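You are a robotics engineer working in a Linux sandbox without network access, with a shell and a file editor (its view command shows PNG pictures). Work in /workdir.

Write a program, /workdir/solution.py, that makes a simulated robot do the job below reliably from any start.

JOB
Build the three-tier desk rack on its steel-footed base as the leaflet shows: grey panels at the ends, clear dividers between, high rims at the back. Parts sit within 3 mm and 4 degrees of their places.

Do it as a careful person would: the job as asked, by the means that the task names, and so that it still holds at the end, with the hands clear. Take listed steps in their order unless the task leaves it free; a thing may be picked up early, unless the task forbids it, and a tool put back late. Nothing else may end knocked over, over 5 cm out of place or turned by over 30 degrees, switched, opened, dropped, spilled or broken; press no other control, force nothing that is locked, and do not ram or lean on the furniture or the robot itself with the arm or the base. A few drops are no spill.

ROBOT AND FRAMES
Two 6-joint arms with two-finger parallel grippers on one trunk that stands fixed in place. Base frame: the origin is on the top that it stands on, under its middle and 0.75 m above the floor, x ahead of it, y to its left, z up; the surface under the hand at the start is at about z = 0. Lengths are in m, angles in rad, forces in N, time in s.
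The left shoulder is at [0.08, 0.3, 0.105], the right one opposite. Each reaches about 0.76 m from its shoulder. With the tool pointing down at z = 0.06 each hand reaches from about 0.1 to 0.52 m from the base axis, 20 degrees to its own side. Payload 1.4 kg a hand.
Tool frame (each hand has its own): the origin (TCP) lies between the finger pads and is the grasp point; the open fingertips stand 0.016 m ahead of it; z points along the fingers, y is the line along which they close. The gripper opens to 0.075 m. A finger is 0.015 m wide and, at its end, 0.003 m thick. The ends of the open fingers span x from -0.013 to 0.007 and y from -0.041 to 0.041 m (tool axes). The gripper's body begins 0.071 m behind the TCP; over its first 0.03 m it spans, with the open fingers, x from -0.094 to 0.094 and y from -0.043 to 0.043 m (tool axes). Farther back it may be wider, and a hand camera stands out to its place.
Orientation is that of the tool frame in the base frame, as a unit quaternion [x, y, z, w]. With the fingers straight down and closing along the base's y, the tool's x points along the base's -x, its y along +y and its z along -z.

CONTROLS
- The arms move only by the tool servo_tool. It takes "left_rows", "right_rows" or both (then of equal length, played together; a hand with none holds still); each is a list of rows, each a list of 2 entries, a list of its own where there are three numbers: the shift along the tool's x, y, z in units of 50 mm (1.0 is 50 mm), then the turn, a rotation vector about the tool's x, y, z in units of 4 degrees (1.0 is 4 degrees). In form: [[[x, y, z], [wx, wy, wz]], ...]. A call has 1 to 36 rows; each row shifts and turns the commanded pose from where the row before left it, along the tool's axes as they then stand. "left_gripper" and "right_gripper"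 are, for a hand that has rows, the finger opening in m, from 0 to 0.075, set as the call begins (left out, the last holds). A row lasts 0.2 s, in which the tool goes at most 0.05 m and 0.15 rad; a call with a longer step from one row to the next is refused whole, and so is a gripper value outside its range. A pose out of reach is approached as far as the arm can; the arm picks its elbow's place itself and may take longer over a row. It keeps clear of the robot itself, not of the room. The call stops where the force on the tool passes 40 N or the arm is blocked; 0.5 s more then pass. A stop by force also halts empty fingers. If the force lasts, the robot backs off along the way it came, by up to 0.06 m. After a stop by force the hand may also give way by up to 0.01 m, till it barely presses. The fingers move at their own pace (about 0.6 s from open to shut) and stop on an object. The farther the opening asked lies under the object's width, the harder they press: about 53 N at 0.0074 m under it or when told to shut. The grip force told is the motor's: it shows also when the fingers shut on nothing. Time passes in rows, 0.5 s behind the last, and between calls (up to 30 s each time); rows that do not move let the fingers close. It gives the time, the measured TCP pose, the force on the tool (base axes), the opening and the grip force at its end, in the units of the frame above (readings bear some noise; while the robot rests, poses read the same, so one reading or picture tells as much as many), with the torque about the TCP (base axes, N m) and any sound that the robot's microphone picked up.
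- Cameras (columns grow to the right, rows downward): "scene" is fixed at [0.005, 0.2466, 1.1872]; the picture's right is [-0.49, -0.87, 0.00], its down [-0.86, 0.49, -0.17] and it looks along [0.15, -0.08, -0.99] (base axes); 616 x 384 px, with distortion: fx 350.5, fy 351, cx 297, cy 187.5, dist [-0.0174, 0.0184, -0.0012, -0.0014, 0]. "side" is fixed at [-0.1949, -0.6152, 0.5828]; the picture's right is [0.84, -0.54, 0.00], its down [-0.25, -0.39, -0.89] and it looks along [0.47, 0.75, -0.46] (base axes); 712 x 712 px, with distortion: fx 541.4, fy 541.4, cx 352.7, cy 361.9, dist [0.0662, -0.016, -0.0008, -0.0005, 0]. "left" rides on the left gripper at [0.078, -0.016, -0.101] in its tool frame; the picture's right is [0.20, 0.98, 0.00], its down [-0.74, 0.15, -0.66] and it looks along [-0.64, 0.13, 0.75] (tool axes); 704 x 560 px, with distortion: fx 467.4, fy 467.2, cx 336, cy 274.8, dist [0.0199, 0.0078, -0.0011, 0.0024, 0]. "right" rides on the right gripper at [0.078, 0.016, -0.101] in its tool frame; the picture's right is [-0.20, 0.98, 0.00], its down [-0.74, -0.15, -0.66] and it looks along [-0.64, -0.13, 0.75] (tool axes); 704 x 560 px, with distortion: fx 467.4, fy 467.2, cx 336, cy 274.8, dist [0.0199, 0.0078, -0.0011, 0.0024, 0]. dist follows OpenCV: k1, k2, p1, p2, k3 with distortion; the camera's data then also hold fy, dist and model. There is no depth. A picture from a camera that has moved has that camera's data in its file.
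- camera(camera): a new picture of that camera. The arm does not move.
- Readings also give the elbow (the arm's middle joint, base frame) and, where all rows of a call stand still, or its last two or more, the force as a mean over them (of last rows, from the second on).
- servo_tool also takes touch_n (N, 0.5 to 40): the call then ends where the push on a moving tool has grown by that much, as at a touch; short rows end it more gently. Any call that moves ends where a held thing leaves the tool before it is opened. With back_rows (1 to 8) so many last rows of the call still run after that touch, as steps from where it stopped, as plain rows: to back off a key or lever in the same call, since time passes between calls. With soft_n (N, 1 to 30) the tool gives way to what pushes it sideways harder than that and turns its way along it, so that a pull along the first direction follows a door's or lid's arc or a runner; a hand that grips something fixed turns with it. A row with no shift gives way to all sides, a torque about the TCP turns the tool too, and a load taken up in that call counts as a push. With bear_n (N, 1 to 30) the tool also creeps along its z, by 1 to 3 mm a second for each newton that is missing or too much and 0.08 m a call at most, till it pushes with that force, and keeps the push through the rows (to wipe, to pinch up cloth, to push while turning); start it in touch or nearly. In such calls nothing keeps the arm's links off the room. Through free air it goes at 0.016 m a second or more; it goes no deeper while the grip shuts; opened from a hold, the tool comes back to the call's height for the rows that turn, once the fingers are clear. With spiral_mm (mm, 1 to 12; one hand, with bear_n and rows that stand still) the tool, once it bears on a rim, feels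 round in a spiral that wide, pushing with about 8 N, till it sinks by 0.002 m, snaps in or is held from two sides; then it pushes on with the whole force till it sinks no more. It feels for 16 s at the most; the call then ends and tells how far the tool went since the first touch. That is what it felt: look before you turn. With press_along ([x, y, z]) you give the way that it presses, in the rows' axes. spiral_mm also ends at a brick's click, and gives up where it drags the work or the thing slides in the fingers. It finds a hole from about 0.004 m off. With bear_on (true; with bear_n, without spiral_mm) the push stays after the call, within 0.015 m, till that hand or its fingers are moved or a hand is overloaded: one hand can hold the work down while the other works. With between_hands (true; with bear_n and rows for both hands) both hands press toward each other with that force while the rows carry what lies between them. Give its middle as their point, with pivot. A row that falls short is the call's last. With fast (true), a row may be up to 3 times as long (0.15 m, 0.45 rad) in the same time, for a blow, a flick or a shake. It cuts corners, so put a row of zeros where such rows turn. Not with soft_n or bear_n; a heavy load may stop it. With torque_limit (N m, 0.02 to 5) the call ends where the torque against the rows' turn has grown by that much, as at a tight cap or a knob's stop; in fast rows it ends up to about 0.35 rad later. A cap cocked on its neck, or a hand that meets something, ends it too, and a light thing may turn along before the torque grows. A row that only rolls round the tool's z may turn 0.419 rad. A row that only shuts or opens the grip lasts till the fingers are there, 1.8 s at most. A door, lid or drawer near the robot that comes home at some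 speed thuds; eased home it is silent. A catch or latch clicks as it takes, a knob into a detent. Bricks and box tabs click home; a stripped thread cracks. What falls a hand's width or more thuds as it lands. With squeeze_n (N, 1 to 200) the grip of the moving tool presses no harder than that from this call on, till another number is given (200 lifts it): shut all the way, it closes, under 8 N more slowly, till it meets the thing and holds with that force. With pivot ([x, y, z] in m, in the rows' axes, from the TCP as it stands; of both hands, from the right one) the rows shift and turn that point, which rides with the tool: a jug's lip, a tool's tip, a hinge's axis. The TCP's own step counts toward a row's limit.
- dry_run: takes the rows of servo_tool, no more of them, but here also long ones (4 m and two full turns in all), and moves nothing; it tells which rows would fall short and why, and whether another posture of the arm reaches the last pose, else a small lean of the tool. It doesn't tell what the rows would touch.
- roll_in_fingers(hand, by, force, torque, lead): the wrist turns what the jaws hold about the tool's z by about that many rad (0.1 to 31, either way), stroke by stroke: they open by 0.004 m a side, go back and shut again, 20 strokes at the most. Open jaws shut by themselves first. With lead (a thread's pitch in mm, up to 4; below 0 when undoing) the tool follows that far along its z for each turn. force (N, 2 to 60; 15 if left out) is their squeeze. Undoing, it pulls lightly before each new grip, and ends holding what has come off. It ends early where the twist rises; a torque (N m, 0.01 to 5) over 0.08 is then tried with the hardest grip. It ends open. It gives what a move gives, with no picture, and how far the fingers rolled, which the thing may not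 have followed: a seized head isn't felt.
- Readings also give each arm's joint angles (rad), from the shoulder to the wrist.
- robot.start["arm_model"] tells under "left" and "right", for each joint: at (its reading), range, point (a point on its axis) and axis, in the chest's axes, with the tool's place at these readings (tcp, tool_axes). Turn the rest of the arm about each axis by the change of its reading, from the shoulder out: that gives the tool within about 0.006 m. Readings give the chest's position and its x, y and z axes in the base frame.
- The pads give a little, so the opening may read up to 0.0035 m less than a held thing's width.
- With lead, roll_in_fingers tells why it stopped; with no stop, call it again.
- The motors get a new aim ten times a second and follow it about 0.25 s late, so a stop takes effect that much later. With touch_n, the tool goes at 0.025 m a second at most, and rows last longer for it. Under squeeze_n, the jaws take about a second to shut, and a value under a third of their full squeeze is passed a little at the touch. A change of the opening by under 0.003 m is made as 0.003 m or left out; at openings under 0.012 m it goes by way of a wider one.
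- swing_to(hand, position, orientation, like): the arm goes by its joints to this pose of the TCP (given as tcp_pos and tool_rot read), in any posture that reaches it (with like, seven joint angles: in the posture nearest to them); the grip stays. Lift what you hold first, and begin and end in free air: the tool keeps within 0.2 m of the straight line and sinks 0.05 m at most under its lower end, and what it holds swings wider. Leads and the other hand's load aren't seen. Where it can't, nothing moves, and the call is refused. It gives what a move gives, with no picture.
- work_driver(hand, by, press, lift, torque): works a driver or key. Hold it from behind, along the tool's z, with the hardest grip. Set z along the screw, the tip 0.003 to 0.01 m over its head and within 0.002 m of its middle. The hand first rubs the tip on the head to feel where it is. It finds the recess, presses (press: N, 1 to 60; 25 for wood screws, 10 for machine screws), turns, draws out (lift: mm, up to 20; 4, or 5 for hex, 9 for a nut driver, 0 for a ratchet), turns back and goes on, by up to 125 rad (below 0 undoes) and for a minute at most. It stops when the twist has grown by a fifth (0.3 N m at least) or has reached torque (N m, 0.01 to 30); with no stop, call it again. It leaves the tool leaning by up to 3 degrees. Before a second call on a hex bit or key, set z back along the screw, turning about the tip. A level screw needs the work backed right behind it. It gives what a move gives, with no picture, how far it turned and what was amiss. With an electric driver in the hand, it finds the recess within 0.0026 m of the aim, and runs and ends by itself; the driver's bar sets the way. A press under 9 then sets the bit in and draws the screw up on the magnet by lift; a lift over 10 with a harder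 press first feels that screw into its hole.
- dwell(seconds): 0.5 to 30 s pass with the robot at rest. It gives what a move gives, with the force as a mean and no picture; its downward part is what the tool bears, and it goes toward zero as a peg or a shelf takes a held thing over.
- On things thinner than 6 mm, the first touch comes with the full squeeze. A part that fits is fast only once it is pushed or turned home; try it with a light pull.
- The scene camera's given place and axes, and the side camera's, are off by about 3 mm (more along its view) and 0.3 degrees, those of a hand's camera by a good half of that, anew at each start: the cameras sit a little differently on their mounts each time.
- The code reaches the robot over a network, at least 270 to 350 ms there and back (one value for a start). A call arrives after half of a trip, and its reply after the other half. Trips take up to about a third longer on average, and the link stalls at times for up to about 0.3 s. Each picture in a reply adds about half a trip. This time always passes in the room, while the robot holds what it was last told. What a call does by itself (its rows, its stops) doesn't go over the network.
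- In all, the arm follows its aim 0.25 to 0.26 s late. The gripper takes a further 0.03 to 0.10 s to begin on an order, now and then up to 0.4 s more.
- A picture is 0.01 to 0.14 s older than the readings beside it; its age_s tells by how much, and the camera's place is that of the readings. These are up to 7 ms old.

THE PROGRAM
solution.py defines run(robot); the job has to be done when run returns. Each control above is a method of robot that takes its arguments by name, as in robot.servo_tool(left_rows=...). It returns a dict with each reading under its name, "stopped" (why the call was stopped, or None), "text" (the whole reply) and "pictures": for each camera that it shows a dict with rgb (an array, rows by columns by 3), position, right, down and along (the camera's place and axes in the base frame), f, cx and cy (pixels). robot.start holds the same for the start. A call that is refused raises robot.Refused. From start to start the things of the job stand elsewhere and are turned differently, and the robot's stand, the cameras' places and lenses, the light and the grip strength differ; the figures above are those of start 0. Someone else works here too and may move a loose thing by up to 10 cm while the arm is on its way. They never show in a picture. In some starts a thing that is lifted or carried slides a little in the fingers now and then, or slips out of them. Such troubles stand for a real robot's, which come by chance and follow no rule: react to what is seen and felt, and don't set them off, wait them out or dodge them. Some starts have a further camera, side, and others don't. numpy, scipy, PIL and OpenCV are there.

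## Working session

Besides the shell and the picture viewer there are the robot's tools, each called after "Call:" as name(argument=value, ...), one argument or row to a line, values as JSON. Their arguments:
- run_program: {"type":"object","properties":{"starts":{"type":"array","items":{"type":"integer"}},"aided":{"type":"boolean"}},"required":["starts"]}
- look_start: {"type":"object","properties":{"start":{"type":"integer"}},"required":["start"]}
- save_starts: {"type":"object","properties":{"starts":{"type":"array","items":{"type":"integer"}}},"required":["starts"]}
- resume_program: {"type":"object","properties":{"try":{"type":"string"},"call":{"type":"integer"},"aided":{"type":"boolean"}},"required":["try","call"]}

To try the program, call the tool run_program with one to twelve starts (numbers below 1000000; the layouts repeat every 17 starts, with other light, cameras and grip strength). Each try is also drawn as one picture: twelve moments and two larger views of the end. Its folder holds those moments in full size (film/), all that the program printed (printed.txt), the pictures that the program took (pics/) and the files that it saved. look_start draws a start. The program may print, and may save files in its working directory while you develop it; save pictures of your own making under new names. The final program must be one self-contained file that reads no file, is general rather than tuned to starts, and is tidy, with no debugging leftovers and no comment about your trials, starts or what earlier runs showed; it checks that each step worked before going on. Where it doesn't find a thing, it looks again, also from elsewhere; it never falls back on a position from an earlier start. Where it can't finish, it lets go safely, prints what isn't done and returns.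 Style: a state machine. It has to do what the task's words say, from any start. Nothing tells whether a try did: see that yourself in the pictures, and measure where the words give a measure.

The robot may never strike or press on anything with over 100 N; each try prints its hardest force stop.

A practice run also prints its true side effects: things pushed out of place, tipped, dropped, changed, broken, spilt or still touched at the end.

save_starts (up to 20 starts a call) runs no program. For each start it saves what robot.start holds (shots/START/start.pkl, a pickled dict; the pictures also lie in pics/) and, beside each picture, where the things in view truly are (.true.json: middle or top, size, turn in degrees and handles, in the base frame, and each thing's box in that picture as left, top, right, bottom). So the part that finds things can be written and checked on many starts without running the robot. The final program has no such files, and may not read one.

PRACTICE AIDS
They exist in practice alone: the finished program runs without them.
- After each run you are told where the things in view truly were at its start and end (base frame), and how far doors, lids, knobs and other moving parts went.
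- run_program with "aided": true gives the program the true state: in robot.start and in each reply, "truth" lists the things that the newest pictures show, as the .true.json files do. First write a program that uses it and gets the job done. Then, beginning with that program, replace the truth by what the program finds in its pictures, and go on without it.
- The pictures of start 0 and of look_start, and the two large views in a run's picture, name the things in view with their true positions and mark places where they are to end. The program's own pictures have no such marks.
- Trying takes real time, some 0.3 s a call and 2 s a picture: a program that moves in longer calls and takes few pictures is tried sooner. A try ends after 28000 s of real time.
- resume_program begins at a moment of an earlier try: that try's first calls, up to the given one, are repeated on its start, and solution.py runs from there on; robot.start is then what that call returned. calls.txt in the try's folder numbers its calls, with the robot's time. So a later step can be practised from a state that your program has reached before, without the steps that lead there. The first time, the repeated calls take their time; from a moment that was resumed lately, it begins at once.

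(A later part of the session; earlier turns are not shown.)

```bash
cd /workdir && cat src/a_geometry.py src/b_shapes.py src/c_vision.py
```

```text
"""Builds the three-tier desk rack with two soft, coarsely calibrated arms.

Edge models of the parts are fitted to the camera pictures, and one Kalman filter holds
the places of the parts together with the errors of the arms and cameras. A planner picks
grips that reach both ends of each move, and a state machine works through the leaflet.
Poses are 4x4 matrices; lengths are in m and angles in rad.
"""
import contextlib
import itertools

import cv2
import numpy as np
from numpy.linalg import inv, norm
from scipy.sparse.csgraph import dijkstra
from scipy.spatial import ConvexHull
from scipy.spatial.transform import Rotation

X, Y, Z = np.eye(3)
DEG = np.pi / 180
SIDES = ("left", "right")


# ---------------------------------------------------------------- poses

def frame(shift=(0, 0, 0), turn=(0, 0, 0)):
    """Pose from a shift and a rotation vector; both may be stacks."""
    shift, turn = np.broadcast_arrays(np.asarray(shift, float), np.asarray(turn, float))
    pose = np.zeros(shift.shape[:-1] + (4, 4))
    matrices = Rotation.from_rotvec(turn.reshape(-1, 3).copy()).as_matrix()
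    pose[..., :3, :3] = matrices.reshape(turn.shape + (3,))
    pose[..., :3, 3] = shift
    pose[..., 3, 3] = 1
    return pose


def about(axis, angle):
    """A turn, or a stack of turns, about X, Y or Z."""
    i, j = (axis.argmax() + np.array([1, 2])) % 3
    pose = np.tile(np.eye(4), np.shape(angle) + (1, 1))
    pose[..., i, i] = pose[..., j, j] = np.cos(angle)
    pose[..., j, i] = np.sin(angle)
    pose[..., i, j] = -pose[..., j, i]
    return pose


def twist(pose):
    """Shift and rotation vector of a pose, as six numbers."""
    return np.r_[pose[:3, 3], Rotation.from_matrix(pose[:3, :3]).as_rotvec()]


def untwist(six):
    return frame(six[..., :3], six[..., 3:])


def carry(pose, points):
    return np.asarray(points) @ np.swapaxes(pose[..., :3, :3], -1, -2) + pose[..., None, :3, 3]


def adjoint(pose):
    """Takes a small twist from a pose's own frame to the frame that the pose is given in."""
    turn, shift = pose[:3, :3], pose[:3, 3]
    return np.block([[turn, np.cross(shift, turn.T).T], [np.zeros((3, 3)), turn]])


def heading(pose):
    return np.arctan2(pose[..., 1, 0], pose[..., 0, 0])


def wrap(angle):
    return (angle + np.pi) % (2 * np.pi) - np.pi


def lift(pose, height):
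    return frame(np.multiply.outer(height, Z)) @ pose


def unit(vector):
    return vector / (norm(vector, axis=-1, keepdims=True) + 1e-12)


def sigmas(mm, degrees):
    return np.r_[np.broadcast_to(mm, 3) / 1000, np.broadcast_to(degrees, 3) * DEG]


def spread_of(sigma, pivot=np.eye(4)):
    return adjoint(pivot) * sigma ** 2 @ adjoint(pivot).T


# ---------------------------------------------------------------- the arms' build

ROOTS = {"left": frame([0.06, 0.3, 0.105]), "right": frame([0.06, -0.3, 0.105])}
READ_SIGN = {"left": np.array([-1, 1, 1, 1, 1, 1]), "right": np.array([1, 1, 1, 1, -1, -1])}
SHOULDER, UPPER_ARM, FOREARM, FOREARM_BEND, WRIST = 0.02, 0.264, 0.2522, 1.8107, 0.0743
AXES = np.array([Z, Y, Y, Y, X, Z])
FOREARM_END = FOREARM * np.array([np.cos(FOREARM_BEND), 0, np.sin(FOREARM_BEND)])
LINKS = [frame(), frame(SHOULDER * X), frame(UPPER_ARM * Z), frame(FOREARM_END, -np.pi * Y),
         frame(-WRIST * Z), frame()]
DOWN = about(Y, np.pi)
FLANGE = DOWN @ frame([0.0441, 0, 0.1659])
LOW = np.array([-2.58, -1.536, 0.035, -1.536, -1.536, -2.059])
HIGH = np.array([2.58, 2.059, 3.054, 1.536, 1.536, 2.059])
USEFUL_LOW = np.array([-2.58, -0.9, 0.5, -1.536, -1.536, -2.059])


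def link_poses(root, joints):
    """Poses of the six links and of the tool."""
    pose, poses = root, []
    for j in range(6):
        pose = pose @ LINKS[j] @ about(AXES[j], joints[..., j])
        poses.append(pose)
    return poses + [pose @ FLANGE]


def tool_pose(root, joints):
    return link_poses(root, joints)[-1]


def joint_twists(root, joints):
    """One column for each joint: the twist that it gives, in the base frame."""
    poses = link_poses(root, joints)
    return np.transpose([adjoint(pose)[:, 3:] @ axis for pose, axis in zip(poses, AXES)])


def solve_joints(root, tool):
    """Joint angles with the elbow up; far outside the limits where the pose is out of reach."""
    flange = inv(root) @ tool @ inv(FLANGE)
    x, y, z = np.moveaxis(flange[..., :3, 3], -1, 0)
    q1 = np.arctan2(y, x)
    m = about(Z, -q1) @ flange
    lean = np.arctan2(m[..., 0, 2], m[..., 2, 2])
    out, up = np.hypot(x, y) - SHOULDER + WRIST * np.sin(lean), z + WRIST * np.cos(lean)
    span = np.hypot(out, up)
    cosine = (UPPER_ARM ** 2 + span ** 2 - FOREARM ** 2) / (2 * UPPER_ARM * span)
    q2 = np.arctan2(out, up) - np.arccos(np.clip(cosine, -1, 1))
    rise = np.arctan2(up - UPPER_ARM * np.cos(q2), out - UPPER_ARM * np.sin(q2))
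    q3 = np.where(abs(cosine) < 1, FOREARM_BEND - rise - q2, -9)
    q5 = np.arcsin(np.clip(-m[..., 1, 2], -1, 1))
    q6 = np.arctan2(m[..., 1, 0], m[..., 1, 1])
    return np.stack([q1, q2, q3, lean + np.pi - q2 - q3, q5, q6], -1)


def balls(start, end, radius, count):
    return np.c_[np.linspace(start, end, count), np.full(count, radius)]


LINK_BALLS = [
    balls((0, 0, -0.07), (0.018, 0, 0), 0.052, 3),
    np.r_[balls((0, 0, 0.05), (-0.01, 0, 0.21), 0.041, 5), [(-0.013, 0, 0.255, 0.062)]],
    np.r_[balls((-0.079, 0, 0.035), (-0.04, 0, 0.2), 0.039, 5), [(-0.065, 0, 0.243, 0.052)]],
    balls((0, 0, -0.055), (0.075, 0, -0.071), 0.037, 3),
    balls((0, 0, 0), (0, 0, -0.028), 0.033, 2),
    balls((0, 0, -0.045), (0, 0, -0.065), 0.031, 2),
]
BALLS_TO_SHOULDER, BALLS_TO_ELBOW, BALLS_TO_WRIST, _, _, BALLS_TO_HAND = np.cumsum(
    [len(link) for link in LINK_BALLS])
FINGER_BALLS = np.vstack([
    balls((0.004, 0.002, 0.014), (-0.005, 0.002, 0.014), 0.002, 2),
    balls((0.003, 0.003, 0.004), (-0.012, 0.003, 0.004), 0.003, 3),
    balls((0.001, 0.005, -0.008), (-0.02, 0.005, -0.008), 0.005, 3),
    balls((-0.002, 0.009, -0.024), (-0.028, 0.009, -0.024), 0.009, 3),
    balls((-0.006, 0.013, -0.044), (-0.04, 0.013, -0.044), 0.013, 3),
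    balls((-0.006, 0.013, -0.062), (-0.082, 0.013, -0.074), 0.013, 5),
])
BODY_BALLS = np.vstack([balls((-0.008, y, -0.08), (-0.08, y, -0.084), 0.015, 4)
                        for y in (-0.032, 0, 0.032)])


def hand_balls(mount, opening):
    """Balls (x, y, z, radius) that stand for the gripper and its camera, in the tool frame."""
    finger = FINGER_BALLS + [0, opening / 2, 0, 0]
    camera = carry(mount, [(0, 0, -0.008)])[0]
    return np.vstack([finger, finger * [1, -1, 1, 1], BODY_BALLS, [np.r_[camera, 0.017]],
                      balls((-0.01, 0, -0.115), camera, 0.01, 5)])


def place_balls(pose, local):
    centres = carry(pose, local[:, :3])
    radii = np.broadcast_to(local[:, 3:], centres.shape[:-1] + (1,))
    return np.concatenate([centres, radii], -1)


def finger_hulls(opening):
    """Corner points of convex pieces that cover the gripper as its own camera sees it."""
    tip = [(6, 0, 16), (-7, 0, 16), (6, 3, 16), (6, 0, -9), (5, 9, -8), (-25, 0, -9)]
    blade = [(6, 0, -9), (5, 9, -8), (-25, 0, -9), (6, 0, -70), (5, 27, -44), (5, 27, -70),
             (-55, 0, -50), (-55, 26, -60), (-94, 0, -66), (-94, 26, -70)]
    slide = list(itertools.product((6, -20), (-35, 26), (-63, -80)))
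    body = np.array(list(itertools.product((6, -94), (-45, 45), (-70, -110)))) / 1000
    tip, blade, slide = (np.array(p) / 1000 + opening / 2 * Y for p in (tip, blade, slide))
    return [tip, tip * [1, -1, 1], blade, blade * [1, -1, 1], slide, body]


POLE_BALLS = np.r_[balls((0, 0, 0.02), (0, 0, 0.08), 0.05, 2),
                   balls((-0.02, 0, 0.12), (-0.16, 0, 0.5), 0.028, 12), [(-0.13, 0, 0.55, 0.04)]]


# ---------------------------------------------------------------- the parts' shapes (in mm)

class Shape:
    """Solid boxes, and points along the edges with the two faces that meet there; the fine
    edges, of slots and vents, lie within one face."""

    def __init__(self, edges, boxes, black=False, spacing=2.5):
        start, end, face_a, face_b, dark = (np.array(column, float) for column in zip(*edges))
        counts = np.maximum(1, norm(end - start, axis=1) // spacing - 1).astype(int)
        edge = np.repeat(np.arange(len(edges)), counts)
        along = np.concatenate([np.arange(1, n + 1) / (n + 1) for n in counts])[:, None]
        self.points = (start[edge] + (end - start)[edge] * along) / 1000
        self.steps = ((end - start) / (counts[:, None] + 1))[edge] / 1000
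        self.face_a, self.face_b, self.dark = face_a[edge], face_b[edge], dark[edge]
        self.black, self.fine = np.full(len(edge), black), (self.face_a == self.face_b).all(1)
        self.boxes = np.sort(np.array(boxes, float), axis=1) / 1000


def edge(start, end, face_a, face_b, dark=(0, 0, 0)):
    return start, end, face_a, face_b, dark


SLOTS = (-124.4, -36.2, 124.4)
HOLDER_SLOTS = 44 * (np.arange(6) - 2.5)
FOOT = 8


def tray_shape(footed):
    """A shelf or the base: origin under the middle of the plastic, +y toward the high rim."""
    x, y, rim, floor, wall, inner = 150, 51.9, 49.2, 27.7, 43.2, 46
    edges = [edge((-x, y, rim), (x, y, rim), Y, Z), edge((-x, inner, rim), (x, inner, rim), -Y, Z),
             edge((-x, y, 0), (x, y, 0), Y, -Z), edge((-x, -y, 0), (x, -y, 0), -Y, -Z),
             edge((-x, -y, floor - 0.4), (x, -y, floor - 0.4), -Y, Z)]
    boxes = [[(-x, inner, 0), (x, y, rim)], [(-x, -y, 0), (x, inner, floor)]]
    for s in (-1, 1):
        a, b, out = s * x, s * (x - 4.4), s * X
        edges += [edge((a, inner, rim), (a, y, rim), out, Z), edge((a, y, 0), (a, y, rim), out, Y),
                  edge((a, inner, wall), (a, inner, rim), out, -Y),
                  edge((a, -inner, wall), (a, inner, wall), out, Z),
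                  edge((b, -inner, wall), (b, inner, wall), -out, Z),
                  edge((a, -inner, wall), (b, -inner, wall), -Y, Z),
                  edge((a, -inner, floor), (a, -inner, wall), out, -Y),
                  edge((b, -inner, floor), (b, -inner, wall), -out, -Y),
                  edge((a, -y, 0), (a, y, 0), out, -Z), edge((a, -y, 0), (a, -y, floor), out, -Y),
                  edge((a, -y, floor), (a, -inner, floor), out, Z)]
        boxes.append([(a, -inner, 0), (b, inner, wall)])
        for slot in SLOTS:
            lip = slot + s * 4.45
            edges += [edge((lip, -inner, floor), (lip, inner, floor), Z, Z, -out),
                      edge((slot, -inner, floor), (lip, -inner, floor), Z, Z, Y)]
        for vent in np.r_[-99.8 + 12.83 * np.arange(4), -11.5 + 12.83 * np.arange(9)]:
            side, end, reach = vent + s * 2.27, vent + s * 6, s * 24.8 - 3.1
            edges += [edge((side - 6, -27.9, floor), (side + 6, 21.7, floor), Z, Z),
                      edge((end - 2.27, reach, floor), (end + 2.27, reach, floor), Z, Z)]
    if footed:
        boxes.append([(-155, -57, -FOOT), (155, 57, 0)])
    return Shape(edges, boxes, black=True)


def panel_shape():
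    """A panel or divider: origin in its middle, x across its thickness, both ends tapered."""
    t, w, h, tip_t, tip_w, tip_h = 3.05, 45.6, 45.9, 2.35, 42.65, 49
    edges = []
    for s, u in itertools.product((-1, 1), repeat=2):
        face, flank = s * X + 0.25 * u * Z, s * Y + u * Z
        edges += [edge((s * t, u * w, -h), (s * t, u * w, h), s * X, u * Y),
                  edge((s * tip_t, -tip_w, u * tip_h), (s * tip_t, tip_w, u * tip_h), face, u * Z),
                  edge((-tip_t, s * tip_w, u * tip_h), (tip_t, s * tip_w, u * tip_h), flank, u * Z),
                  edge((-t, s * w, u * h), (t, s * w, u * h), flank, s * Y)]
        edges += [edge((s * t, v * w, u * h), (s * tip_t, v * tip_w, u * tip_h), face, v * Y + u * Z)
                  for v in (-1, 1)]
    return Shape(edges, [[(-t, -w, -h), (t, w, h)],
                         [(-tip_t, -tip_w, -tip_h), (tip_t, tip_w, tip_h)]])


def holder_shape():
    """The slotted block that the panels come in: origin on the table under its middle."""
    x, y, top, edges = 128, 40, 25, []
    for s in (-1, 1):
        for z, face in ((0, -Z), (top, Z)):
            edges += [edge((-x, s * y, z), (x, s * y, z), s * Y, face),
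                      edge((s * x, -y, z), (s * x, y, z), s * X, face)]
        for lip in HOLDER_SLOTS + s * 3.25:
            edges.append(edge((lip, -y, top), (lip, y, top), Z, Z, -s * X))
        for t in (-1, 1):
            edges.append(edge((s * x, t * y, 0), (s * x, t * y, top), s * X, t * Y))
            edges += [edge((lip, t * y, 6), (lip, t * y, top), t * Y, t * Y, -s * X)
                      for lip in HOLDER_SLOTS + s * 3.25]
    return Shape(edges, [[(-x, -y, 0), (x, y, top)]])


def leaflet_shape():
    """The leaning card: origin on the table under its middle, printed face toward -y."""
    x, foot, top, height = 210, -96, 60, 265
    front = np.array([0, -height, top - foot]) / 300
    corners = np.array([(-x, foot, 0), (x, foot, 0), (x, top, height), (-x, top, height)])
    edges = [edge(corners[i - 1], corners[i], front, -front) for i in range(4)]
    boxes = [[(-x, foot + (top - foot) * i / 6, 0), (x, -foot, height * (i + 1) / 6)]
             for i in range(6)]
    return Shape(edges, boxes, spacing=6)


SHELF, BASE = tray_shape(footed=False), tray_shape(footed=True)
PANEL, HOLDER, LEAFLET = panel_shape(), holder_shape(), leaflet_shape()
HOLDER_PLACES = [frame([slot / 1000, 0, 0.055]) for slot in HOLDER_SLOTS]
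SEATS = [frame([slot / 1000, 0, 0.061]) for slot in SLOTS]
NEXT_TIER = frame([0, 0, 0.102])


# ---------------------------------------------------------------- fitting shapes to pictures

EDGE_CONTRAST, COARSE_PIXEL = 0.035, 0.0042


def camera_pose(data):
    u, _, v = np.linalg.svd(np.transpose([data["right"], data["down"], data["along"]]))
    pose = frame(data["position"])
    pose[:3, :3] = u @ v
    return pose


def blocked(eye, points, boxes, near=0.0, far=0.999, shrink=2e-4):
    """Whether the line from the eye (0) through each point (1) meets a box from near to far."""
    ray = (points - eye)[:, None]
    ray = np.where(abs(ray) < 1e-9, 1e-9, ray)
    a, b = (boxes[:, 0] + shrink - eye) / ray, (boxes[:, 1] - shrink - eye) / ray
    enter, leave = np.minimum(a, b).max(2), np.maximum(a, b).min(2)
    return ((enter < leave) & (enter < far) & (leave > near)).any(1)


class Picture:
    """One picture with its lens; `robot_depth` tells where the robot is in the way."""

    def __init__(self, name, data):
        self.name, self.rgb = name, np.ascontiguousarray(data["rgb"])
        self.focus = np.array([data["f"], data.get("fy", data["f"])], float)
        self.centre = np.array([data["cx"], data["cy"]], float)
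        self.distortion = np.array(data.get("dist", np.zeros(5)), float)
        self.given_pose = camera_pose(data)
        smooth = cv2.GaussianBlur(self.rgb.astype(np.float32), (0, 0), 0.7)
        self.log = cv2.GaussianBlur(np.log(smooth + 15), (0, 0), 0.5)
        self.eye, self.robot_depth, self.maps = None, None, None

    def project(self, points):
        x, y = np.moveaxis(points[..., :2] / np.maximum(points[..., 2:], 1e-4), -1, 0)
        k1, k2, p1, p2, k3 = self.distortion
        r = np.minimum(x * x + y * y, 2)
        bent = np.stack([x * k + 2 * p1 * x * y + p2 * (r + 2 * x * x),
                         y * k + p1 * (r + 2 * y * y) + 2 * p2 * x * y], -1)
        return np.clip(bent * self.focus + self.centre, -2e4, 2e4)

    def ray(self, pixel):
        return unit(np.r_[(pixel - self.centre) / self.focus, 1])

    def lookup(self, image, pixels):
        height, width = image.shape[:2]
        return image[np.clip(pixels[..., 1].round(), 0, height - 1).astype(int),
                     np.clip(pixels[..., 0].round(), 0, width - 1).astype(int)]

    def shows(self, points):
        return (points[..., 2] > 0.02) & (
            points[..., 2] < self.lookup(self.robot_depth, self.project(points)))

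    def cover(self, hulls, spheres):
        """Marks the robot, given as convex pieces and balls in the camera's frame."""
        pieces = [(hull[:, 2].min(), hull) for hull in hulls]
        angles = np.arange(12)[:, None] * np.pi / 6
        for centre, radius in zip(spheres[:, :3], spheres[:, 3]):
            across = unit(np.cross(centre, Z + 0.01 * X))
            rim = centre + 1.04 * radius * (np.cos(angles) * across
                                            + np.sin(angles) * unit(np.cross(centre, across)))
            if unit(rim)[:, 2].max() > 0.6:
                pieces.append((centre[2] - radius, np.maximum(unit(rim), [-1, -1, 0.1])))
        depth = np.full(self.rgb.shape[:2], 99, np.float32)
        for near, points in sorted(pieces, key=lambda piece: -piece[0]):
            cv2.fillConvexPoly(depth, cv2.convexHull(np.int32(self.project(points))), float(near))
        grow = 17 if self.name in SIDES else 7
        depth = cv2.erode(depth, cv2.getStructuringElement(cv2.MORPH_ELLIPSE, (grow, grow)))
        self.robot_depth = np.pad(depth[3:-3, 3:-3], 3)

    def edge_maps(self):
        """Half-size maps of edge strength: 16 directions, then 8 of either sign."""
        if self.maps is None:
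            grey = cv2.GaussianBlur(self.log.mean(2), (0, 0), 1)
            gx, gy = cv2.Sobel(grey, -1, 1, 0) / 8, cv2.Sobel(grey, -1, 0, 1) / 8
            size = np.hypot(gx, gy) + 1e-9
            strength = size ** 2 / (size ** 2 + EDGE_CONTRAST ** 2)
            maps = []
            for angle in np.arange(16) * np.pi / 8:
                match = np.maximum((gx * np.cos(angle) + gy * np.sin(angle)) / size, 0) ** 8
                spread = cv2.dilate(np.float32(strength * match), np.ones((3, 3)))
                maps.append(np.uint8(250 * cv2.GaussianBlur(spread, (0, 0), 1.5)[::2, ::2]))
            maps = np.r_[maps, np.maximum(maps[:8], maps[8:]) // 5 * 4]
            maps[:, self.robot_depth[::2, ::2] < 0.12] = 50
            self.maps = np.pad(maps, ((0, 0), (70, 70), (70, 70)), constant_values=50)
        return self.maps


class Outline:
    """The edge points of some shapes that a picture should show, for one pose of them.

    `parts` and `screens` are lists of (shape, pose): the first in the frame that `pose`
    takes to the camera's, the second, which only hide things, in the camera's own.
    """

    def __init__(self, picture, parts, pose, screens):
        self.picture, self.pose = picture, pose
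        placed = [(shape, pose @ place) for shape, place in parts]
        columns = []
        for shape, at in placed:
            eye, seen = inv(at)[:3, 3], carry(at, shape.points)
            a = ((eye - shape.points) * shape.face_a).sum(1) > 0
            b = ((eye - shape.points) * shape.face_b).sum(1) > 0
            blurred = shape.fine & (norm(eye) > COARSE_PIXEL * picture.focus[0])
            i = np.flatnonzero((a | b) & ~blurred & picture.shows(seen))
            for other, there in placed + screens:
                back = inv(there)
                i = i[~blocked(back[:3, 3], carry(back, seen[i]), other.boxes,
                               shrink=2e-4 if there is at else -5e-4)]
            dark = shape.dark[i].copy()
            rim = shape.black[i] & (a ^ b)[i] & ~blocked(eye, shape.points[i], shape.boxes, 1.001, 9)
            dark[rim] = -(shape.face_a + shape.face_b)[i][rim]
            columns.append(np.c_[seen[i], shape.steps[i] @ at[:3, :3].T, dark @ at[:3, :3].T])
        self.points, steps, dark = np.split(np.vstack(columns), 3, axis=1)
        self.pixels = picture.project(self.points)
        along = (picture.project(self.points + 0.1 * steps) - self.pixels) * 10
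        self.weight = np.minimum(norm(along, axis=1) / 4, 1.5)
        self.along = unit(along)
        self.normal = self.along[:, ::-1] * [-1, 1]
        toward_dark = picture.project(self.points + 1e-4 * dark) - self.pixels
        self.polarity = -np.sign((toward_dark * self.normal).sum(1))

    def search(self, spread):
        """For each point: offset to the likeliest edge, its certainty, and the match in place."""
        reach = int(2.5 * spread + 2)
        steps = np.arange(-reach, reach + 1.0)
        grid = (self.pixels[:, None, None] + self.normal[:, None, None] * steps[:, None, None]
                + self.along[:, None, None] * np.array([[-2], [0], [2]]))
        grid = np.float32(grid).reshape(len(grid), -1, 2)
        profile = cv2.remap(self.picture.log, grid, None, cv2.INTER_LINEAR,
                            borderMode=cv2.BORDER_REPLICATE).reshape(len(grid), -1, 3, 3).mean(2)
        slope = (profile[:, 2:] - profile[:, :-2]) / 2
        size = np.sqrt((slope ** 2).mean(2))
        a, b, c = size[:, :-2], size[:, 1:-1], size[:, 2:]
        offset = steps[2:-2] + np.clip((a - c) / 2 / np.minimum(a - 2 * b + c, -1e-9), -0.5, 0.5)
        strength = np.where((b >= a) & (b > c), b * b / (b * b + EDGE_CONTRAST ** 2), 0)
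        strength *= np.where(slope.sum(2)[:, 1:-1] * self.polarity[:, None] < 0, 0.15, 1)
        odds = strength ** 2 * np.exp(-0.5 * (offset / spread) ** 2)
        best = np.arange(len(odds)), odds.argmax(1)
        match = (strength * np.exp(-0.5 * (offset / 1.2) ** 2)).max(1)
        return offset[best], odds[best] / (odds.sum(1) + 0.1), match

    def jacobian(self):
        """Pixels along each normal for a small twist of the shapes."""
        scaled, depth = self.normal * self.picture.focus, self.points[:, 2:]
        rate = np.c_[scaled, -(scaled * self.points[:, :2]).sum(1, keepdims=True) / depth] / depth
        rate = rate @ self.pose[:3, :3]
        return np.c_[rate, np.cross(carry(inv(self.pose), self.points), rate)]

    def best_shift(self, reach):
        """Score and turn of the camera for the best shift of the whole outline."""
        direction = np.round(np.arctan2(*self.normal.T[::-1]) / (np.pi / 8)).astype(int)
        layer = np.where(self.polarity == 0, 16 + direction % 8,
                         (direction + 8 * (self.polarity < 0)) % 16)
        maps, r = self.picture.edge_maps(), int(reach) // 2
        total = np.zeros((2 * r + 1, 2 * r + 1), np.float32)
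        cells = np.round(self.pixels / 2).astype(int) + 70
        for (u, v), k, weight in zip(cells[::2], layer[::2], self.weight[::2]):
            total += np.float32(weight) * maps[k, v - r:v + r + 1, u - r:u + r + 1]
        v, u = np.unravel_index(total.argmax(), total.shape)
        middle = self.pixels.mean(0)
        shifted = middle + 2 * np.array([u - r, v - r])
        turn = np.cross(self.picture.ray(middle), self.picture.ray(shifted))
        return total.max() / (self.weight[::2].sum() + 20), frame(turn=turn)


class Fit:
    """The best pose of some shapes in a picture, given a guess and its covariance."""

    def __init__(self, picture, parts, guess, covariance, screens, rng):
        self.pose, self.score, self.support, self.information = guess, 0.0, 0.0, np.zeros((6, 6))
        self.guess, self.prior = guess, inv(covariance)
        self.outline = lambda pose: Outline(picture, parts, pose, screens)
        first = self.outline(guess)
        self.expected, self.least_support = first.weight.sum(), 20
        if self.expected < 8:
            return
        jacobian = first.jacobian()
        doubt = np.sqrt(np.percentile(((jacobian @ covariance) * jacobian).sum(1), 75))
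        self.least_support = 20 + 2 * min(doubt, 60)
        starts = [guess]
        if doubt > 2:
            tries = rng.multivariate_normal(np.zeros(6), covariance, int(min(4 + 2 * doubt, 36)))
            starts += self.rough(first, tries, np.clip(3.5 * doubt, 10, 130))
        for start in starts:
            self.refine(start, (4, 3, 2, 1.5, 1, 1) if doubt > 1.5 else (2, 1.5, 1, 1))

    def found(self):
        return self.score > 0.45 and self.support > self.least_support

    def evidence(self):
        return self.found() * self.support * (self.score - 0.4)

    def missing(self):
        """Whether the shapes should have been plain to see, and are not."""
        return self.expected > 3 * self.least_support and self.score < 0.35

    def slacken(self, spread):
        """Weighs the picture anew, as if the guess had been that much less sure."""
        pull = (self.prior + self.information) @ twist(inv(self.guess) @ self.pose)
        self.prior = inv(inv(self.prior) + spread)
        self.pose = self.guess @ untwist(np.linalg.solve(self.prior + self.information, pull))

    def rough(self, first, tries, reach):
        middle, found = first.points.mean(0), []
        for change in np.vstack([np.zeros(6), tries]):
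            pose = self.guess @ untwist(change)
            moved = carry(pose @ inv(self.guess), [middle])[0]
            pose = frame(turn=np.cross(unit(moved), unit(middle))) @ pose
            outline = self.outline(pose)
            if outline.weight.sum() >= 8:
                score, turn = outline.best_shift(reach)
                found.append((score, turn @ pose))
        return [pose for _, pose in sorted(found, key=lambda item: -item[0])[:5]]

    def refine(self, pose, spreads):
        for spread in spreads:
            outline = self.outline(pose)
            if outline.weight.sum() < 8:
                return
            offset, certainty, match = outline.search(spread)
            jacobian = outline.jacobian()
            weighted = jacobian.T * certainty * outline.weight / (1 + spread) ** 2
            information = weighted @ jacobian
            pull = weighted @ offset - self.prior @ twist(inv(self.guess) @ pose)
            pose = pose @ untwist(np.linalg.solve(information + self.prior, pull))
        change = twist(inv(self.guess) @ pose)
        support = match @ outline.weight
        score = support / (outline.weight.sum() + 5) - 0.004 * change @ self.prior @ change
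        if score > self.score:
            self.pose, self.score, self.support, self.information = pose, score, support, information
```

```bash
cd /workdir && cat src/d_world.py src/e_arm.py
```

```text
# ---------------------------------------------------------------- what is believed

class Trouble(Exception):
    """A step did not go as planned."""


class Thing:
    """Something with a pose relative to a parent: another thing, an arm or (None) the room."""

    def __init__(self, world, name, shape, pose, sigma, parent=None):
        self.world, self.name, self.shape = world, name, shape
        self.slot, self.grey = world.enlist(self, 6), None
        self.put(pose, sigma, parent)

    def put(self, pose, sigma, parent=None):
        self.pose, self.parent = pose, parent
        self.world.reset(self.slot, sigma)

    def loosen(self, sigma, pivot=np.eye(4)):
        """Allows for an unseen motion, along and about the axes of a pivot in the thing's frame."""
        self.world.covariance[self.slot, self.slot] += spread_of(sigma, pivot)

    def corners(self):
        low, high = self.shape.boxes[:, 0].min(0), self.shape.boxes[:, 1].max(0)
        return np.array(list(itertools.product(*zip(low, high))))

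    def nudge(self, change):
        self.pose = self.pose @ untwist(change)

    def where(self):
        return self.parent.where() @ self.pose if self.parent else self.pose

    def sensitivity(self):
        """The twist of this thing in the base frame for a change of the filter's state."""
        rates = self.parent.sensitivity() if self.parent else np.zeros((6, self.world.size))
        rates[:, self.slot] = adjoint(self.where())
        return rates

    def move_under(self, parent, sigma):
        """Gives the thing another parent and leaves it where it is."""
        self.put(inv(parent.where()) @ self.where() if parent else self.where(), sigma, parent)

    def rest(self):
        """Takes it as known that the thing stands level on what is under it."""
        level = self.world.level(self.pose[None, :3, 3])[0] if self.shape is SHELF else 0
        height = self.pose[2, 3] + self.corners()[0, 2] - level
        miss = np.r_[-height, np.cross(Z, self.pose[2, :3])[:2]]
        scale = np.array([1, 0.2, 0.2])
        self.world.narrow(np.eye(self.world.size)[self.slot][2:5] * scale[:, None], 0.0004, miss * scale)

    def root(self):
        return self.parent.root() if isinstance(self.parent, Thing) else self

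    def family(self):
        return [self] + [member for thing in self.world.parts if thing.parent is self
                         for member in thing.family()]


class World:
    """The Kalman filter over all things, cameras and arms."""

    def __init__(self, robot):
        self.robot, self.rng = robot, np.random.default_rng(0)
        self.covariance, self.size, self.members = np.zeros((0, 0)), 0, []
        self.parts, self.lost = [], []
        self.arms = {side: Arm(self, side) for side in SIDES}
        self.cameras = {}
        for name, data in robot.start["pictures"].items():
            arm = self.arms.get(name)
            pose, sigma = ((arm.mount, sigmas([1.5, 1.5, 2], 0.2)) if arm else
                           (camera_pose(data), sigmas([3, 3, 8], 0.35)))
            self.cameras[name] = Thing(self, name, None, pose, sigma, arm)

    @property
    def things(self):
        """The parts whose places are known."""
        missing = [member for thing in self.lost for member in thing.family()]
        return [thing for thing in self.parts if thing not in missing]

    def level(self, points, inset=0.0, gone=()):
        """Height of the table under some points or, over the holder once it is empty, of that."""
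        heights = np.zeros(len(points))
        for holder in self.things:
            if holder.shape is HOLDER and set(holder.family()[1:]) <= set(gone):
                local, top = carry(inv(holder.where()), points), holder.corners()[-1]
                heights[(abs(local) < top - inset)[:, :2].all(1)] = top[2]
        return heights

    def enlist(self, member, count):
        self.covariance = np.pad(self.covariance, (0, count))
        self.members.append(member)
        self.size += count
        return slice(self.size - count, self.size)

    def reset(self, slot, sigma):
        self.covariance[slot, :] = self.covariance[:, slot] = 0
        self.covariance[slot, slot] = np.diag(sigma ** 2)

    def correct(self, change):
        self.covariance = (self.covariance + self.covariance.T) / 2
        for member in self.members:
            member.nudge(change[member.slot])

    def narrow(self, rates, sigma, miss=(0, 0, 0)):
        """Takes it as known, give or take sigma, what three functions of the errors come to."""
        spread = self.covariance @ rates.T
        gain = spread @ inv(rates @ spread + sigma ** 2 * np.eye(3))
        self.covariance -= gain @ spread.T
        self.correct(gain @ miss)

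    def add(self, *arguments):
        self.parts.append(Thing(self, *arguments))
        return self.parts[-1]

    def picture(self, name):
        picture = Picture(name, self.robot.camera(camera=name)["pictures"][name])
        if name in self.arms:
            arm = self.arms[name]
            arm.moved_to(solve_joints(arm.nominal, picture.given_pose @ inv(arm.mount)))
        self.cover(picture, self.cameras[name].where())
        return picture

    def cover(self, picture, eye, alone=False):
        hulls, spheres, picture.eye = [], [POLE_BALLS], eye
        for side, arm in self.arms.items():
            spheres.append(arm.balls(arm.joints()))
            if side == picture.name:
                back, mirror = inv(self.cameras[side].pose), [1, 1 if side == "left" else -1, 1]
                hulls = [carry(back, hull * mirror) for hull in finger_hulls(arm.width)]
                spheres[-1] = spheres[-1][:BALLS_TO_ELBOW - 2]
        picture.cover(hulls, place_balls(inv(eye), np.vstack(spheres)[:0 if alone else None]))

    def staging(self, eye, things):
        """For an Outline of some things: their shapes, the first one's pose, all other shapes."""
        at = things[0].where()
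        parts = [(thing.shape, inv(at) @ thing.where()) for thing in things]
        screens = [(other.shape, inv(eye) @ other.where())
                   for other in self.things if other not in things]
        return parts, inv(eye) @ at, screens

    def fit(self, picture, things, slack=None):
        """Fits things, as one rigid body with the first, to a picture."""
        camera, lead = self.cameras[picture.name], things[0]
        parts, guess, screens = self.staging(camera.where(), things)
        rates = adjoint(inv(lead.where())) @ (lead.sensitivity() - camera.sensitivity())
        ray = inv(guess)[:3, 3]
        pixel = norm(ray) / picture.focus[0]
        noise = np.diag(sigmas(0.2 + 0.5 * norm(ray), 0.1 + 100 * pixel) ** 2) * len(things)
        noise[:3, :3] += np.outer(ray, ray) * (0.003 ** 2 + (3 * pixel) ** 2)
        if slack is not None:
            noise += spread_of(*slack)
        covariance = rates @ self.covariance @ rates.T + noise
        fit = Fit(picture, parts, guess, covariance, screens, self.rng)
        fit.rates = rates
        return fit

    def accept(self, fit):
        gain = self.covariance @ fit.rates.T @ fit.prior
        self.covariance -= gain @ (inv(fit.prior) - inv(fit.prior + fit.information)) @ gain.T
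        self.correct(gain @ twist(inv(fit.guess) @ fit.pose))

    def see(self, picture, things, slack=None):
        """Fits things and learns from it; with slack, (sigma, pivot), they may have shifted."""
        fit = self.fit(picture, things)
        if slack is not None and fit.score < 0.75:
            wide = self.fit(picture, things, slack)
            if wide.found() and wide.score > fit.score and wide.support > 1.1 * fit.support + 10:
                things[0].loosen(*slack)
                fit = wide
        if fit.found():
            self.accept(fit)
        return fit

    def bear_on(self, picture):
        """Finds a camera's bearings from all things on the table at once."""
        things = [thing for thing in self.things if not isinstance(thing.parent, Arm)]
        if things:
            fit = self.fit(picture, things, (sigmas(4, 0.7), np.eye(4)))
            if fit.found() and fit.score > 0.52:
                self.accept(fit)

    def doubt(self, thing, other):
        """Standard deviations, along a thing's axes, of its corners as seen from another thing."""
        rates = adjoint(inv(thing.where())) @ (thing.sensitivity() - other.sensitivity())
        rates = np.array([adjoint(frame(-corner))[:3] for corner in thing.corners()]) @ rates
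        return np.sqrt(((rates @ self.covariance) * rates).sum(2).max(0))


# ---------------------------------------------------------------- moving one arm

WIDE_OPEN = 0.075
STIFFNESS = np.array([80, 80, 80, 20, 10, 10])
PLAY = np.array([5.5, 3, 3, 4.5, 9, 7.5]) / 1000
JITTER = np.array([1, 1.5, 1.5, 2, 2, 2]) / 1000
BACKLASH = np.array([0.28, 0, 0, 0, 0.1, 0.05]) * DEG
LINK_MASSES = [(1, 1.2, (0, 0, 0.13)), (2, 1.0, (-0.04, 0, 0.12)), (3, 0.45, (0.02, 0, -0.04)),
               (4, 0.4, (0, 0, -0.02)), (6, 0.6, (-0.035, 0, -0.085))]
WEIGHTS = {PANEL: (0.06, (0, 0, 0)), SHELF: (0.2, (0, 0.005, 0.02)), BASE: (0.65, (0, 0, 0))}
OFFSET_SIGMA = np.array([2, 2, 3, 3, 3, 3]) * DEG
SAG_SIGMA = np.array([0.01, 0.1, 0.2, 1, 1, 1]) * DEG
SLACK_SIGMA = np.array([0.2, 0.2, 0.2, 0.3, 0.3, 0.3]) * DEG
TYPICAL_JOINTS = np.array([(pan, *rest, 0, 0) for pan in (-0.7, 0.7)
                           for rest in ((0.1, 2, 1.1), (0.9, 1.2, 1))])
JOINT_COST = np.array([1.5, 1.5, 1.2, 0.8, 0.8, 0.6])
JOINT_SETS = np.array(list(itertools.product((0.0, 1.0), repeat=6)))


def weight_torques(root, joints, masses):
    poses, torque = link_poses(root, joints), np.zeros(6)
    for link, mass, centre in masses:
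        point = carry(poses[link], [centre])[0]
        for j in range(min(link + 1, 6)):
            moment = np.cross(point - poses[j][:3, 3], -9.8 * mass * Z)
            torque[j] += moment @ poses[j][:3, :3] @ AXES[j]
    return torque


class Friction:
    """Learns how far each joint's aim has to lead: a bias, and a share of the usual play."""

    def __init__(self):
        self.state = np.tile([0.0, 1.0], (6, 1))
        self.covariance = np.tile(np.diag([0.003, 0.3]) ** 2, (6, 1, 1))

    def lead(self, play):
        return self.state[:, 0] + self.state[:, 1] * play

    def forget(self, drift):
        self.covariance[:, 0, 0] += drift ** 2
        self.covariance[:, 1, 1] += 0.04 ** 2

    def learn(self, play, lead, known):
        rates = np.c_[np.ones(6), play] * known[:, None]
        spread = np.einsum("jab,jb->ja", self.covariance, rates)
        gain = spread / ((spread * rates).sum(1) + JITTER ** 2)[:, None]
        self.state += gain * np.clip(lead - self.lead(play), -0.01, 0.01)[:, None]
        self.state = np.clip(self.state, [-0.04, 0.3], [0.04, 2.5])
        self.covariance -= gain[:, :, None] * spread[:, None]


class Arm:
    """One arm. Its true joint angles are the read ones plus an offset, a sag under weight, a
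    backlash and a slack that changes as it moves; the read ones trail the aim by some play."""

    def __init__(self, world, side):
        self.world, self.side, self.nominal, start = world, side, ROOTS[side], world.robot.start
        self.foot = Thing(world, "foot", None, self.nominal, sigmas(6, 1))
        self.slot, self.errors = world.enlist(self, 24), np.r_[np.zeros(12), BACKLASH, np.zeros(6)]
        world.reset(self.slot, np.r_[OFFSET_SIGMA, SAG_SIGMA, 0.45 * BACKLASH, SLACK_SIGMA])
        self.friction, self.load, self.shunned = Friction(), None, np.full((1, 6), 9.0)
        self.way, self.flank = np.zeros((2, 6))
        for self.read in TYPICAL_JOINTS:
            world.narrow((adjoint(frame(-self.where()[:3, 3])) @ self.sensitivity())[:3], 0.025)
        tool = frame(start[f"{side}_tcp_pos"],
                     Rotation.from_quat(start[f"{side}_tool_rot"]).as_rotvec())
        self.lens = Picture(side, start["pictures"][side])
        self.mount = inv(tool) @ self.lens.given_pose
        self.read = solve_joints(self.nominal, tool)
        self.width, self.opening = start[f"{side}_width"], WIDE_OPEN
        self.aim, self.adrift = self.read.copy(), True

    @property
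    def other(self):
        return next(arm for arm in self.world.arms.values() if arm is not self)

    def payload(self):
        if self.load is None:
            return []
        mass, centre = WEIGHTS[self.load.shape]
        return [(6, mass, carry(self.load.pose, [centre])[0])]

    def torques(self, joints):
        return weight_torques(self.nominal, joints, LINK_MASSES + self.payload())

    def droop(self, joints):
        return weight_torques(self.nominal, joints, self.payload()) / STIFFNESS

    def play(self, joints):
        return PLAY + 0.18 * abs(self.torques(joints)) / STIFFNESS

    def error_terms(self, joints, flank):
        return np.c_[np.eye(6), np.diag(self.torques(joints)), np.diag(flank), np.eye(6)]

    def joints(self):
        return self.read + self.error_terms(self.read, self.flank) @ self.errors

    def tool(self, joints):
        return tool_pose(self.foot.pose, joints)

    def solve(self, tool):
        return solve_joints(self.foot.pose, tool)

    def as_read(self, joints):
        return joints - (self.joints() - self.read)

    def leeway(self, joints):
        """How far true joint angles are from the nearest limit."""
        read = self.as_read(joints)
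        return np.minimum(read - USEFUL_LOW, HIGH - read).min(-1)

    def shun(self, joints):
        """Notes a posture that has given trouble."""
        self.shunned = np.r_[self.shunned, [joints]]

    def from_shunned(self, joints):
        return norm((joints[..., None, :] - self.shunned) * JOINT_COST, axis=-1).min(-1)

    def where(self):
        return self.tool(self.joints())

    def sensitivity(self):
        rates = self.foot.sensitivity()
        rates[:, self.slot] = (joint_twists(self.foot.pose, self.joints())
                               @ self.error_terms(self.read, self.flank))
        return rates

    def nudge(self, change):
        self.errors += change
        self.errors[12:18] = np.maximum(self.errors[12:18], 0)

    def unlearn(self):
        """Doubts again what has been learnt of the joints' offsets."""
        offsets = slice(self.slot.start, self.slot.start + 6)
        self.world.covariance[offsets, offsets] += np.diag(OFFSET_SIGMA / 2) ** 2

    def balls(self, joints, opening=None, as_read=False):
        """Balls that stand for the arm: where it truly is, or where the robot takes it to be."""
        hand = hand_balls(self.mount, self.width if opening is None else opening)
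        poses = (link_poses(self.nominal, self.as_read(joints)) if as_read else
                 link_poses(self.foot.pose, joints))
        return np.concatenate([place_balls(*pair) for pair in zip(poses, LINK_BALLS + [hand])], -2)

    def moved_to(self, read):
        """Takes a new reading; the farther the arm went, the less is known of its slack."""
        step = read - self.read
        kept = np.exp(-np.minimum(abs(step), 0.02) * 10 - norm(step) * 2)
        slack, covariance = slice(self.slot.stop - 6, self.slot.stop), self.world.covariance
        covariance[slack, :] *= kept[:, None]
        covariance[:, slack] *= kept
        covariance[slack, slack] += np.diag((1 - kept ** 2) * SLACK_SIGMA ** 2)
        self.errors[-6:] *= kept
        self.flank = np.clip(self.flank - step / np.maximum(self.errors[12:18], 0.001), -1, 1)
        self.read = read

    def take(self, reply, passed=()):
        angles = np.array(reply[f"{self.side}_joint angles"])[[0, 1, 3, 4, 5, 6]]
        self.width = reply[f"{self.side}_width"]
        stopped = reply["stopped"] or "out of reach" in reply["text"]
        for read in () if stopped else passed:
            self.moved_to(read)
        self.moved_to((angles - [0, 0, 0, 0, np.pi / 2, 0]) * READ_SIGN[self.side])
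        if stopped:
            self.aim, self.way, self.adrift = self.read.copy(), np.zeros(6), True
        if self.load and not self.pinches():
            raise Trouble(f"the {self.load.name} has left the fingers")
        if stopped:
            self.shun(self.joints())
            raise Trouble(f"the {self.side} arm stopped: {reply['stopped'] or 'out of reach'}")

    def pinches(self):
        return 0.003 < self.width < 0.009

    def anchor(self):
        """Makes the robot's commanded pose known again."""
        pose = tool_pose(self.nominal, self.aim)
        try:
            reply = self.world.robot.swing_to(
                hand=self.side, position=pose[:3, 3].tolist(),
                orientation=Rotation.from_matrix(pose[:3, :3]).as_quat().tolist())
        except self.world.robot.Refused:
            return
        self.adrift = False
        self.take(reply)

    def send(self, aims, rest=1, passed=()):
        """Plays joint aims as rows of the tool, and some still rows after them."""
        rows, last = [], tool_pose(self.nominal, self.aim)
        if self.adrift:
            self.anchor()
        for aim in aims:
            aim = np.clip(aim, LOW + 0.012, HIGH - 0.012)
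            step = twist(inv(last) @ tool_pose(self.nominal, aim))
            count = int(max(norm(step[:3]) / 0.045, norm(step[3:]) / 0.14)) + 1
            for pose in tool_pose(self.nominal, np.linspace(self.aim, aim, count + 1)[1:]):
                step, last = twist(inv(last) @ pose), pose
                rows.append([(step[:3] / 0.05).tolist(), (step[3:] / (4 * DEG)).tolist()])
            self.aim = aim
        rows += [[[0, 0, 0], [0, 0, 0]]] * rest
        for i in range(0, len(rows), 36):
            reply = self.world.robot.servo_tool(**{f"{self.side}_rows": rows[i:i + 36],
                                                   f"{self.side}_gripper": self.opening})
            self.take(reply, passed if i + 36 >= len(rows) else ())

    def follow(self, path, rest=1, free=True):
        """Moves through true joint angles, taking up the play wherever a joint turns back.
        `free` tells that nothing is touched, so that the friction can be learnt."""
        aims, reads, before, last, flank = [], [], self.read, self.joints(), self.flank
        lead, driven, offset = self.aim - before + self.droop(last), np.zeros(6, bool), last - before
        for joints in path:
            moves = abs(joints - last) > 0.0008
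            self.way = np.where(moves, np.sign(joints - last), self.way)
            last, flank = np.where(moves, joints, last), np.where(moves, -self.way, flank)
            lead = np.where(moves, self.friction.lead(self.way * self.play(joints)), lead)
            reads.append(last - self.error_terms(last - offset, flank) @ self.errors)
            aims.append(reads[-1] + lead - self.droop(joints))
            driven |= moves
        self.send(aims, rest, reads[:-3] if norm(reads[-1] - before) > 0.1 else ())
        self.friction.forget(0.0004 + 0.003 * min(norm(self.read - before), 1))
        if free:
            stuck = abs(self.read - before) < 0.0005
            lead = self.aim - self.read + self.droop(last) + 0.0015 * self.way * stuck
            self.friction.learn(self.way * self.play(last), lead, driven)

    def relax(self):
        """Stops pushing and bearing."""
        self.way = np.zeros(6)
        self.send([self.read + self.friction.lead(0) - self.droop(self.read)])

    def line(self, goal, step):
        """Joint angles along the straight way from where the tool is to a pose."""
        start = self.where()
        change = twist(inv(start) @ goal)
        count = int(max(norm(change[:3]), 0.25 * norm(change[3:])) / step) + 1
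        shares = np.r_[np.arange(1, count), count - 0.25, count] / count
        path = self.solve(start @ untwist(np.outer(shares, change)))
        if not self.leeway(path).min() > -0.1:
            raise Trouble(f"the {self.side} arm cannot reach")
        return path

    def thrifty(self, goal, pivot, tolerance):
        """Joint angles that come near a pose most surely: each joint that has to move, and more
        so one that has to turn back, adds an error of its own. The tolerance is that of a
        pivot in the tool's frame."""
        now, wanted = self.joints(), self.solve(goal)
        rates = adjoint(inv(goal @ pivot)) @ joint_twists(self.foot.pose, wanted)
        rates = np.r_[rates / tolerance[:, None], np.eye(6) / 0.04]
        steps = np.linalg.pinv(rates * JOINT_SETS[:, None]) @ rates @ (wanted - now) * JOINT_SETS
        jitter = JOINT_SETS * (JITTER + (steps * self.way <= 0) * (0.5 * JITTER + 0.25 * BACKLASH))
        cost = (norm((wanted - now - steps) @ rates.T, axis=1) ** 2
                + jitter ** 2 @ (rates ** 2).sum(0))
        return now + steps[cost.argmin()]

    def glide(self, goal, pivot, tolerance, step=0.01, rest=1, free=True):
        """Goes straight to a pose, with as few joints as will do."""
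        now, end = self.joints(), self.thrifty(goal, pivot, tolerance)
        if abs(end - now).max() > 0.0008:
            self.follow(np.where(end == now, now, self.line(self.tool(end), step)), rest, free)

    def settle(self, goal, pivot, tolerance, tries=3):
        """Glides to a pose, and corrects till the readings agree or tell of an obstacle."""
        for _ in range(tries):
            self.glide(goal, pivot, tolerance)
            miss = twist(inv(goal @ pivot) @ self.where() @ pivot)
            if (abs(miss) < tolerance).all() or norm(miss[:3]) > 0.009:
                break

    def bearing(self, force):
        """What each joint's aim has to add for a downward force through the middle of the load:
        so the load is pressed on without being tipped or pushed aside."""
        masses = [(6, force / 9.8, self.load.pose[:3, 3])]
        return weight_torques(self.nominal, self.joints(), masses) / STIFFNESS

    def press(self, goal, force):
        """Goes straight to a pose and presses down there."""
        path = self.line(goal, 0.003)
        self.follow(np.r_[path, path[-1] + np.outer([0.3, 0.6, 1], self.bearing(force))], 2, free=False)

    def set_fingers(self, opening, rows=3):
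        self.opening = opening
        self.send([], rows)
```

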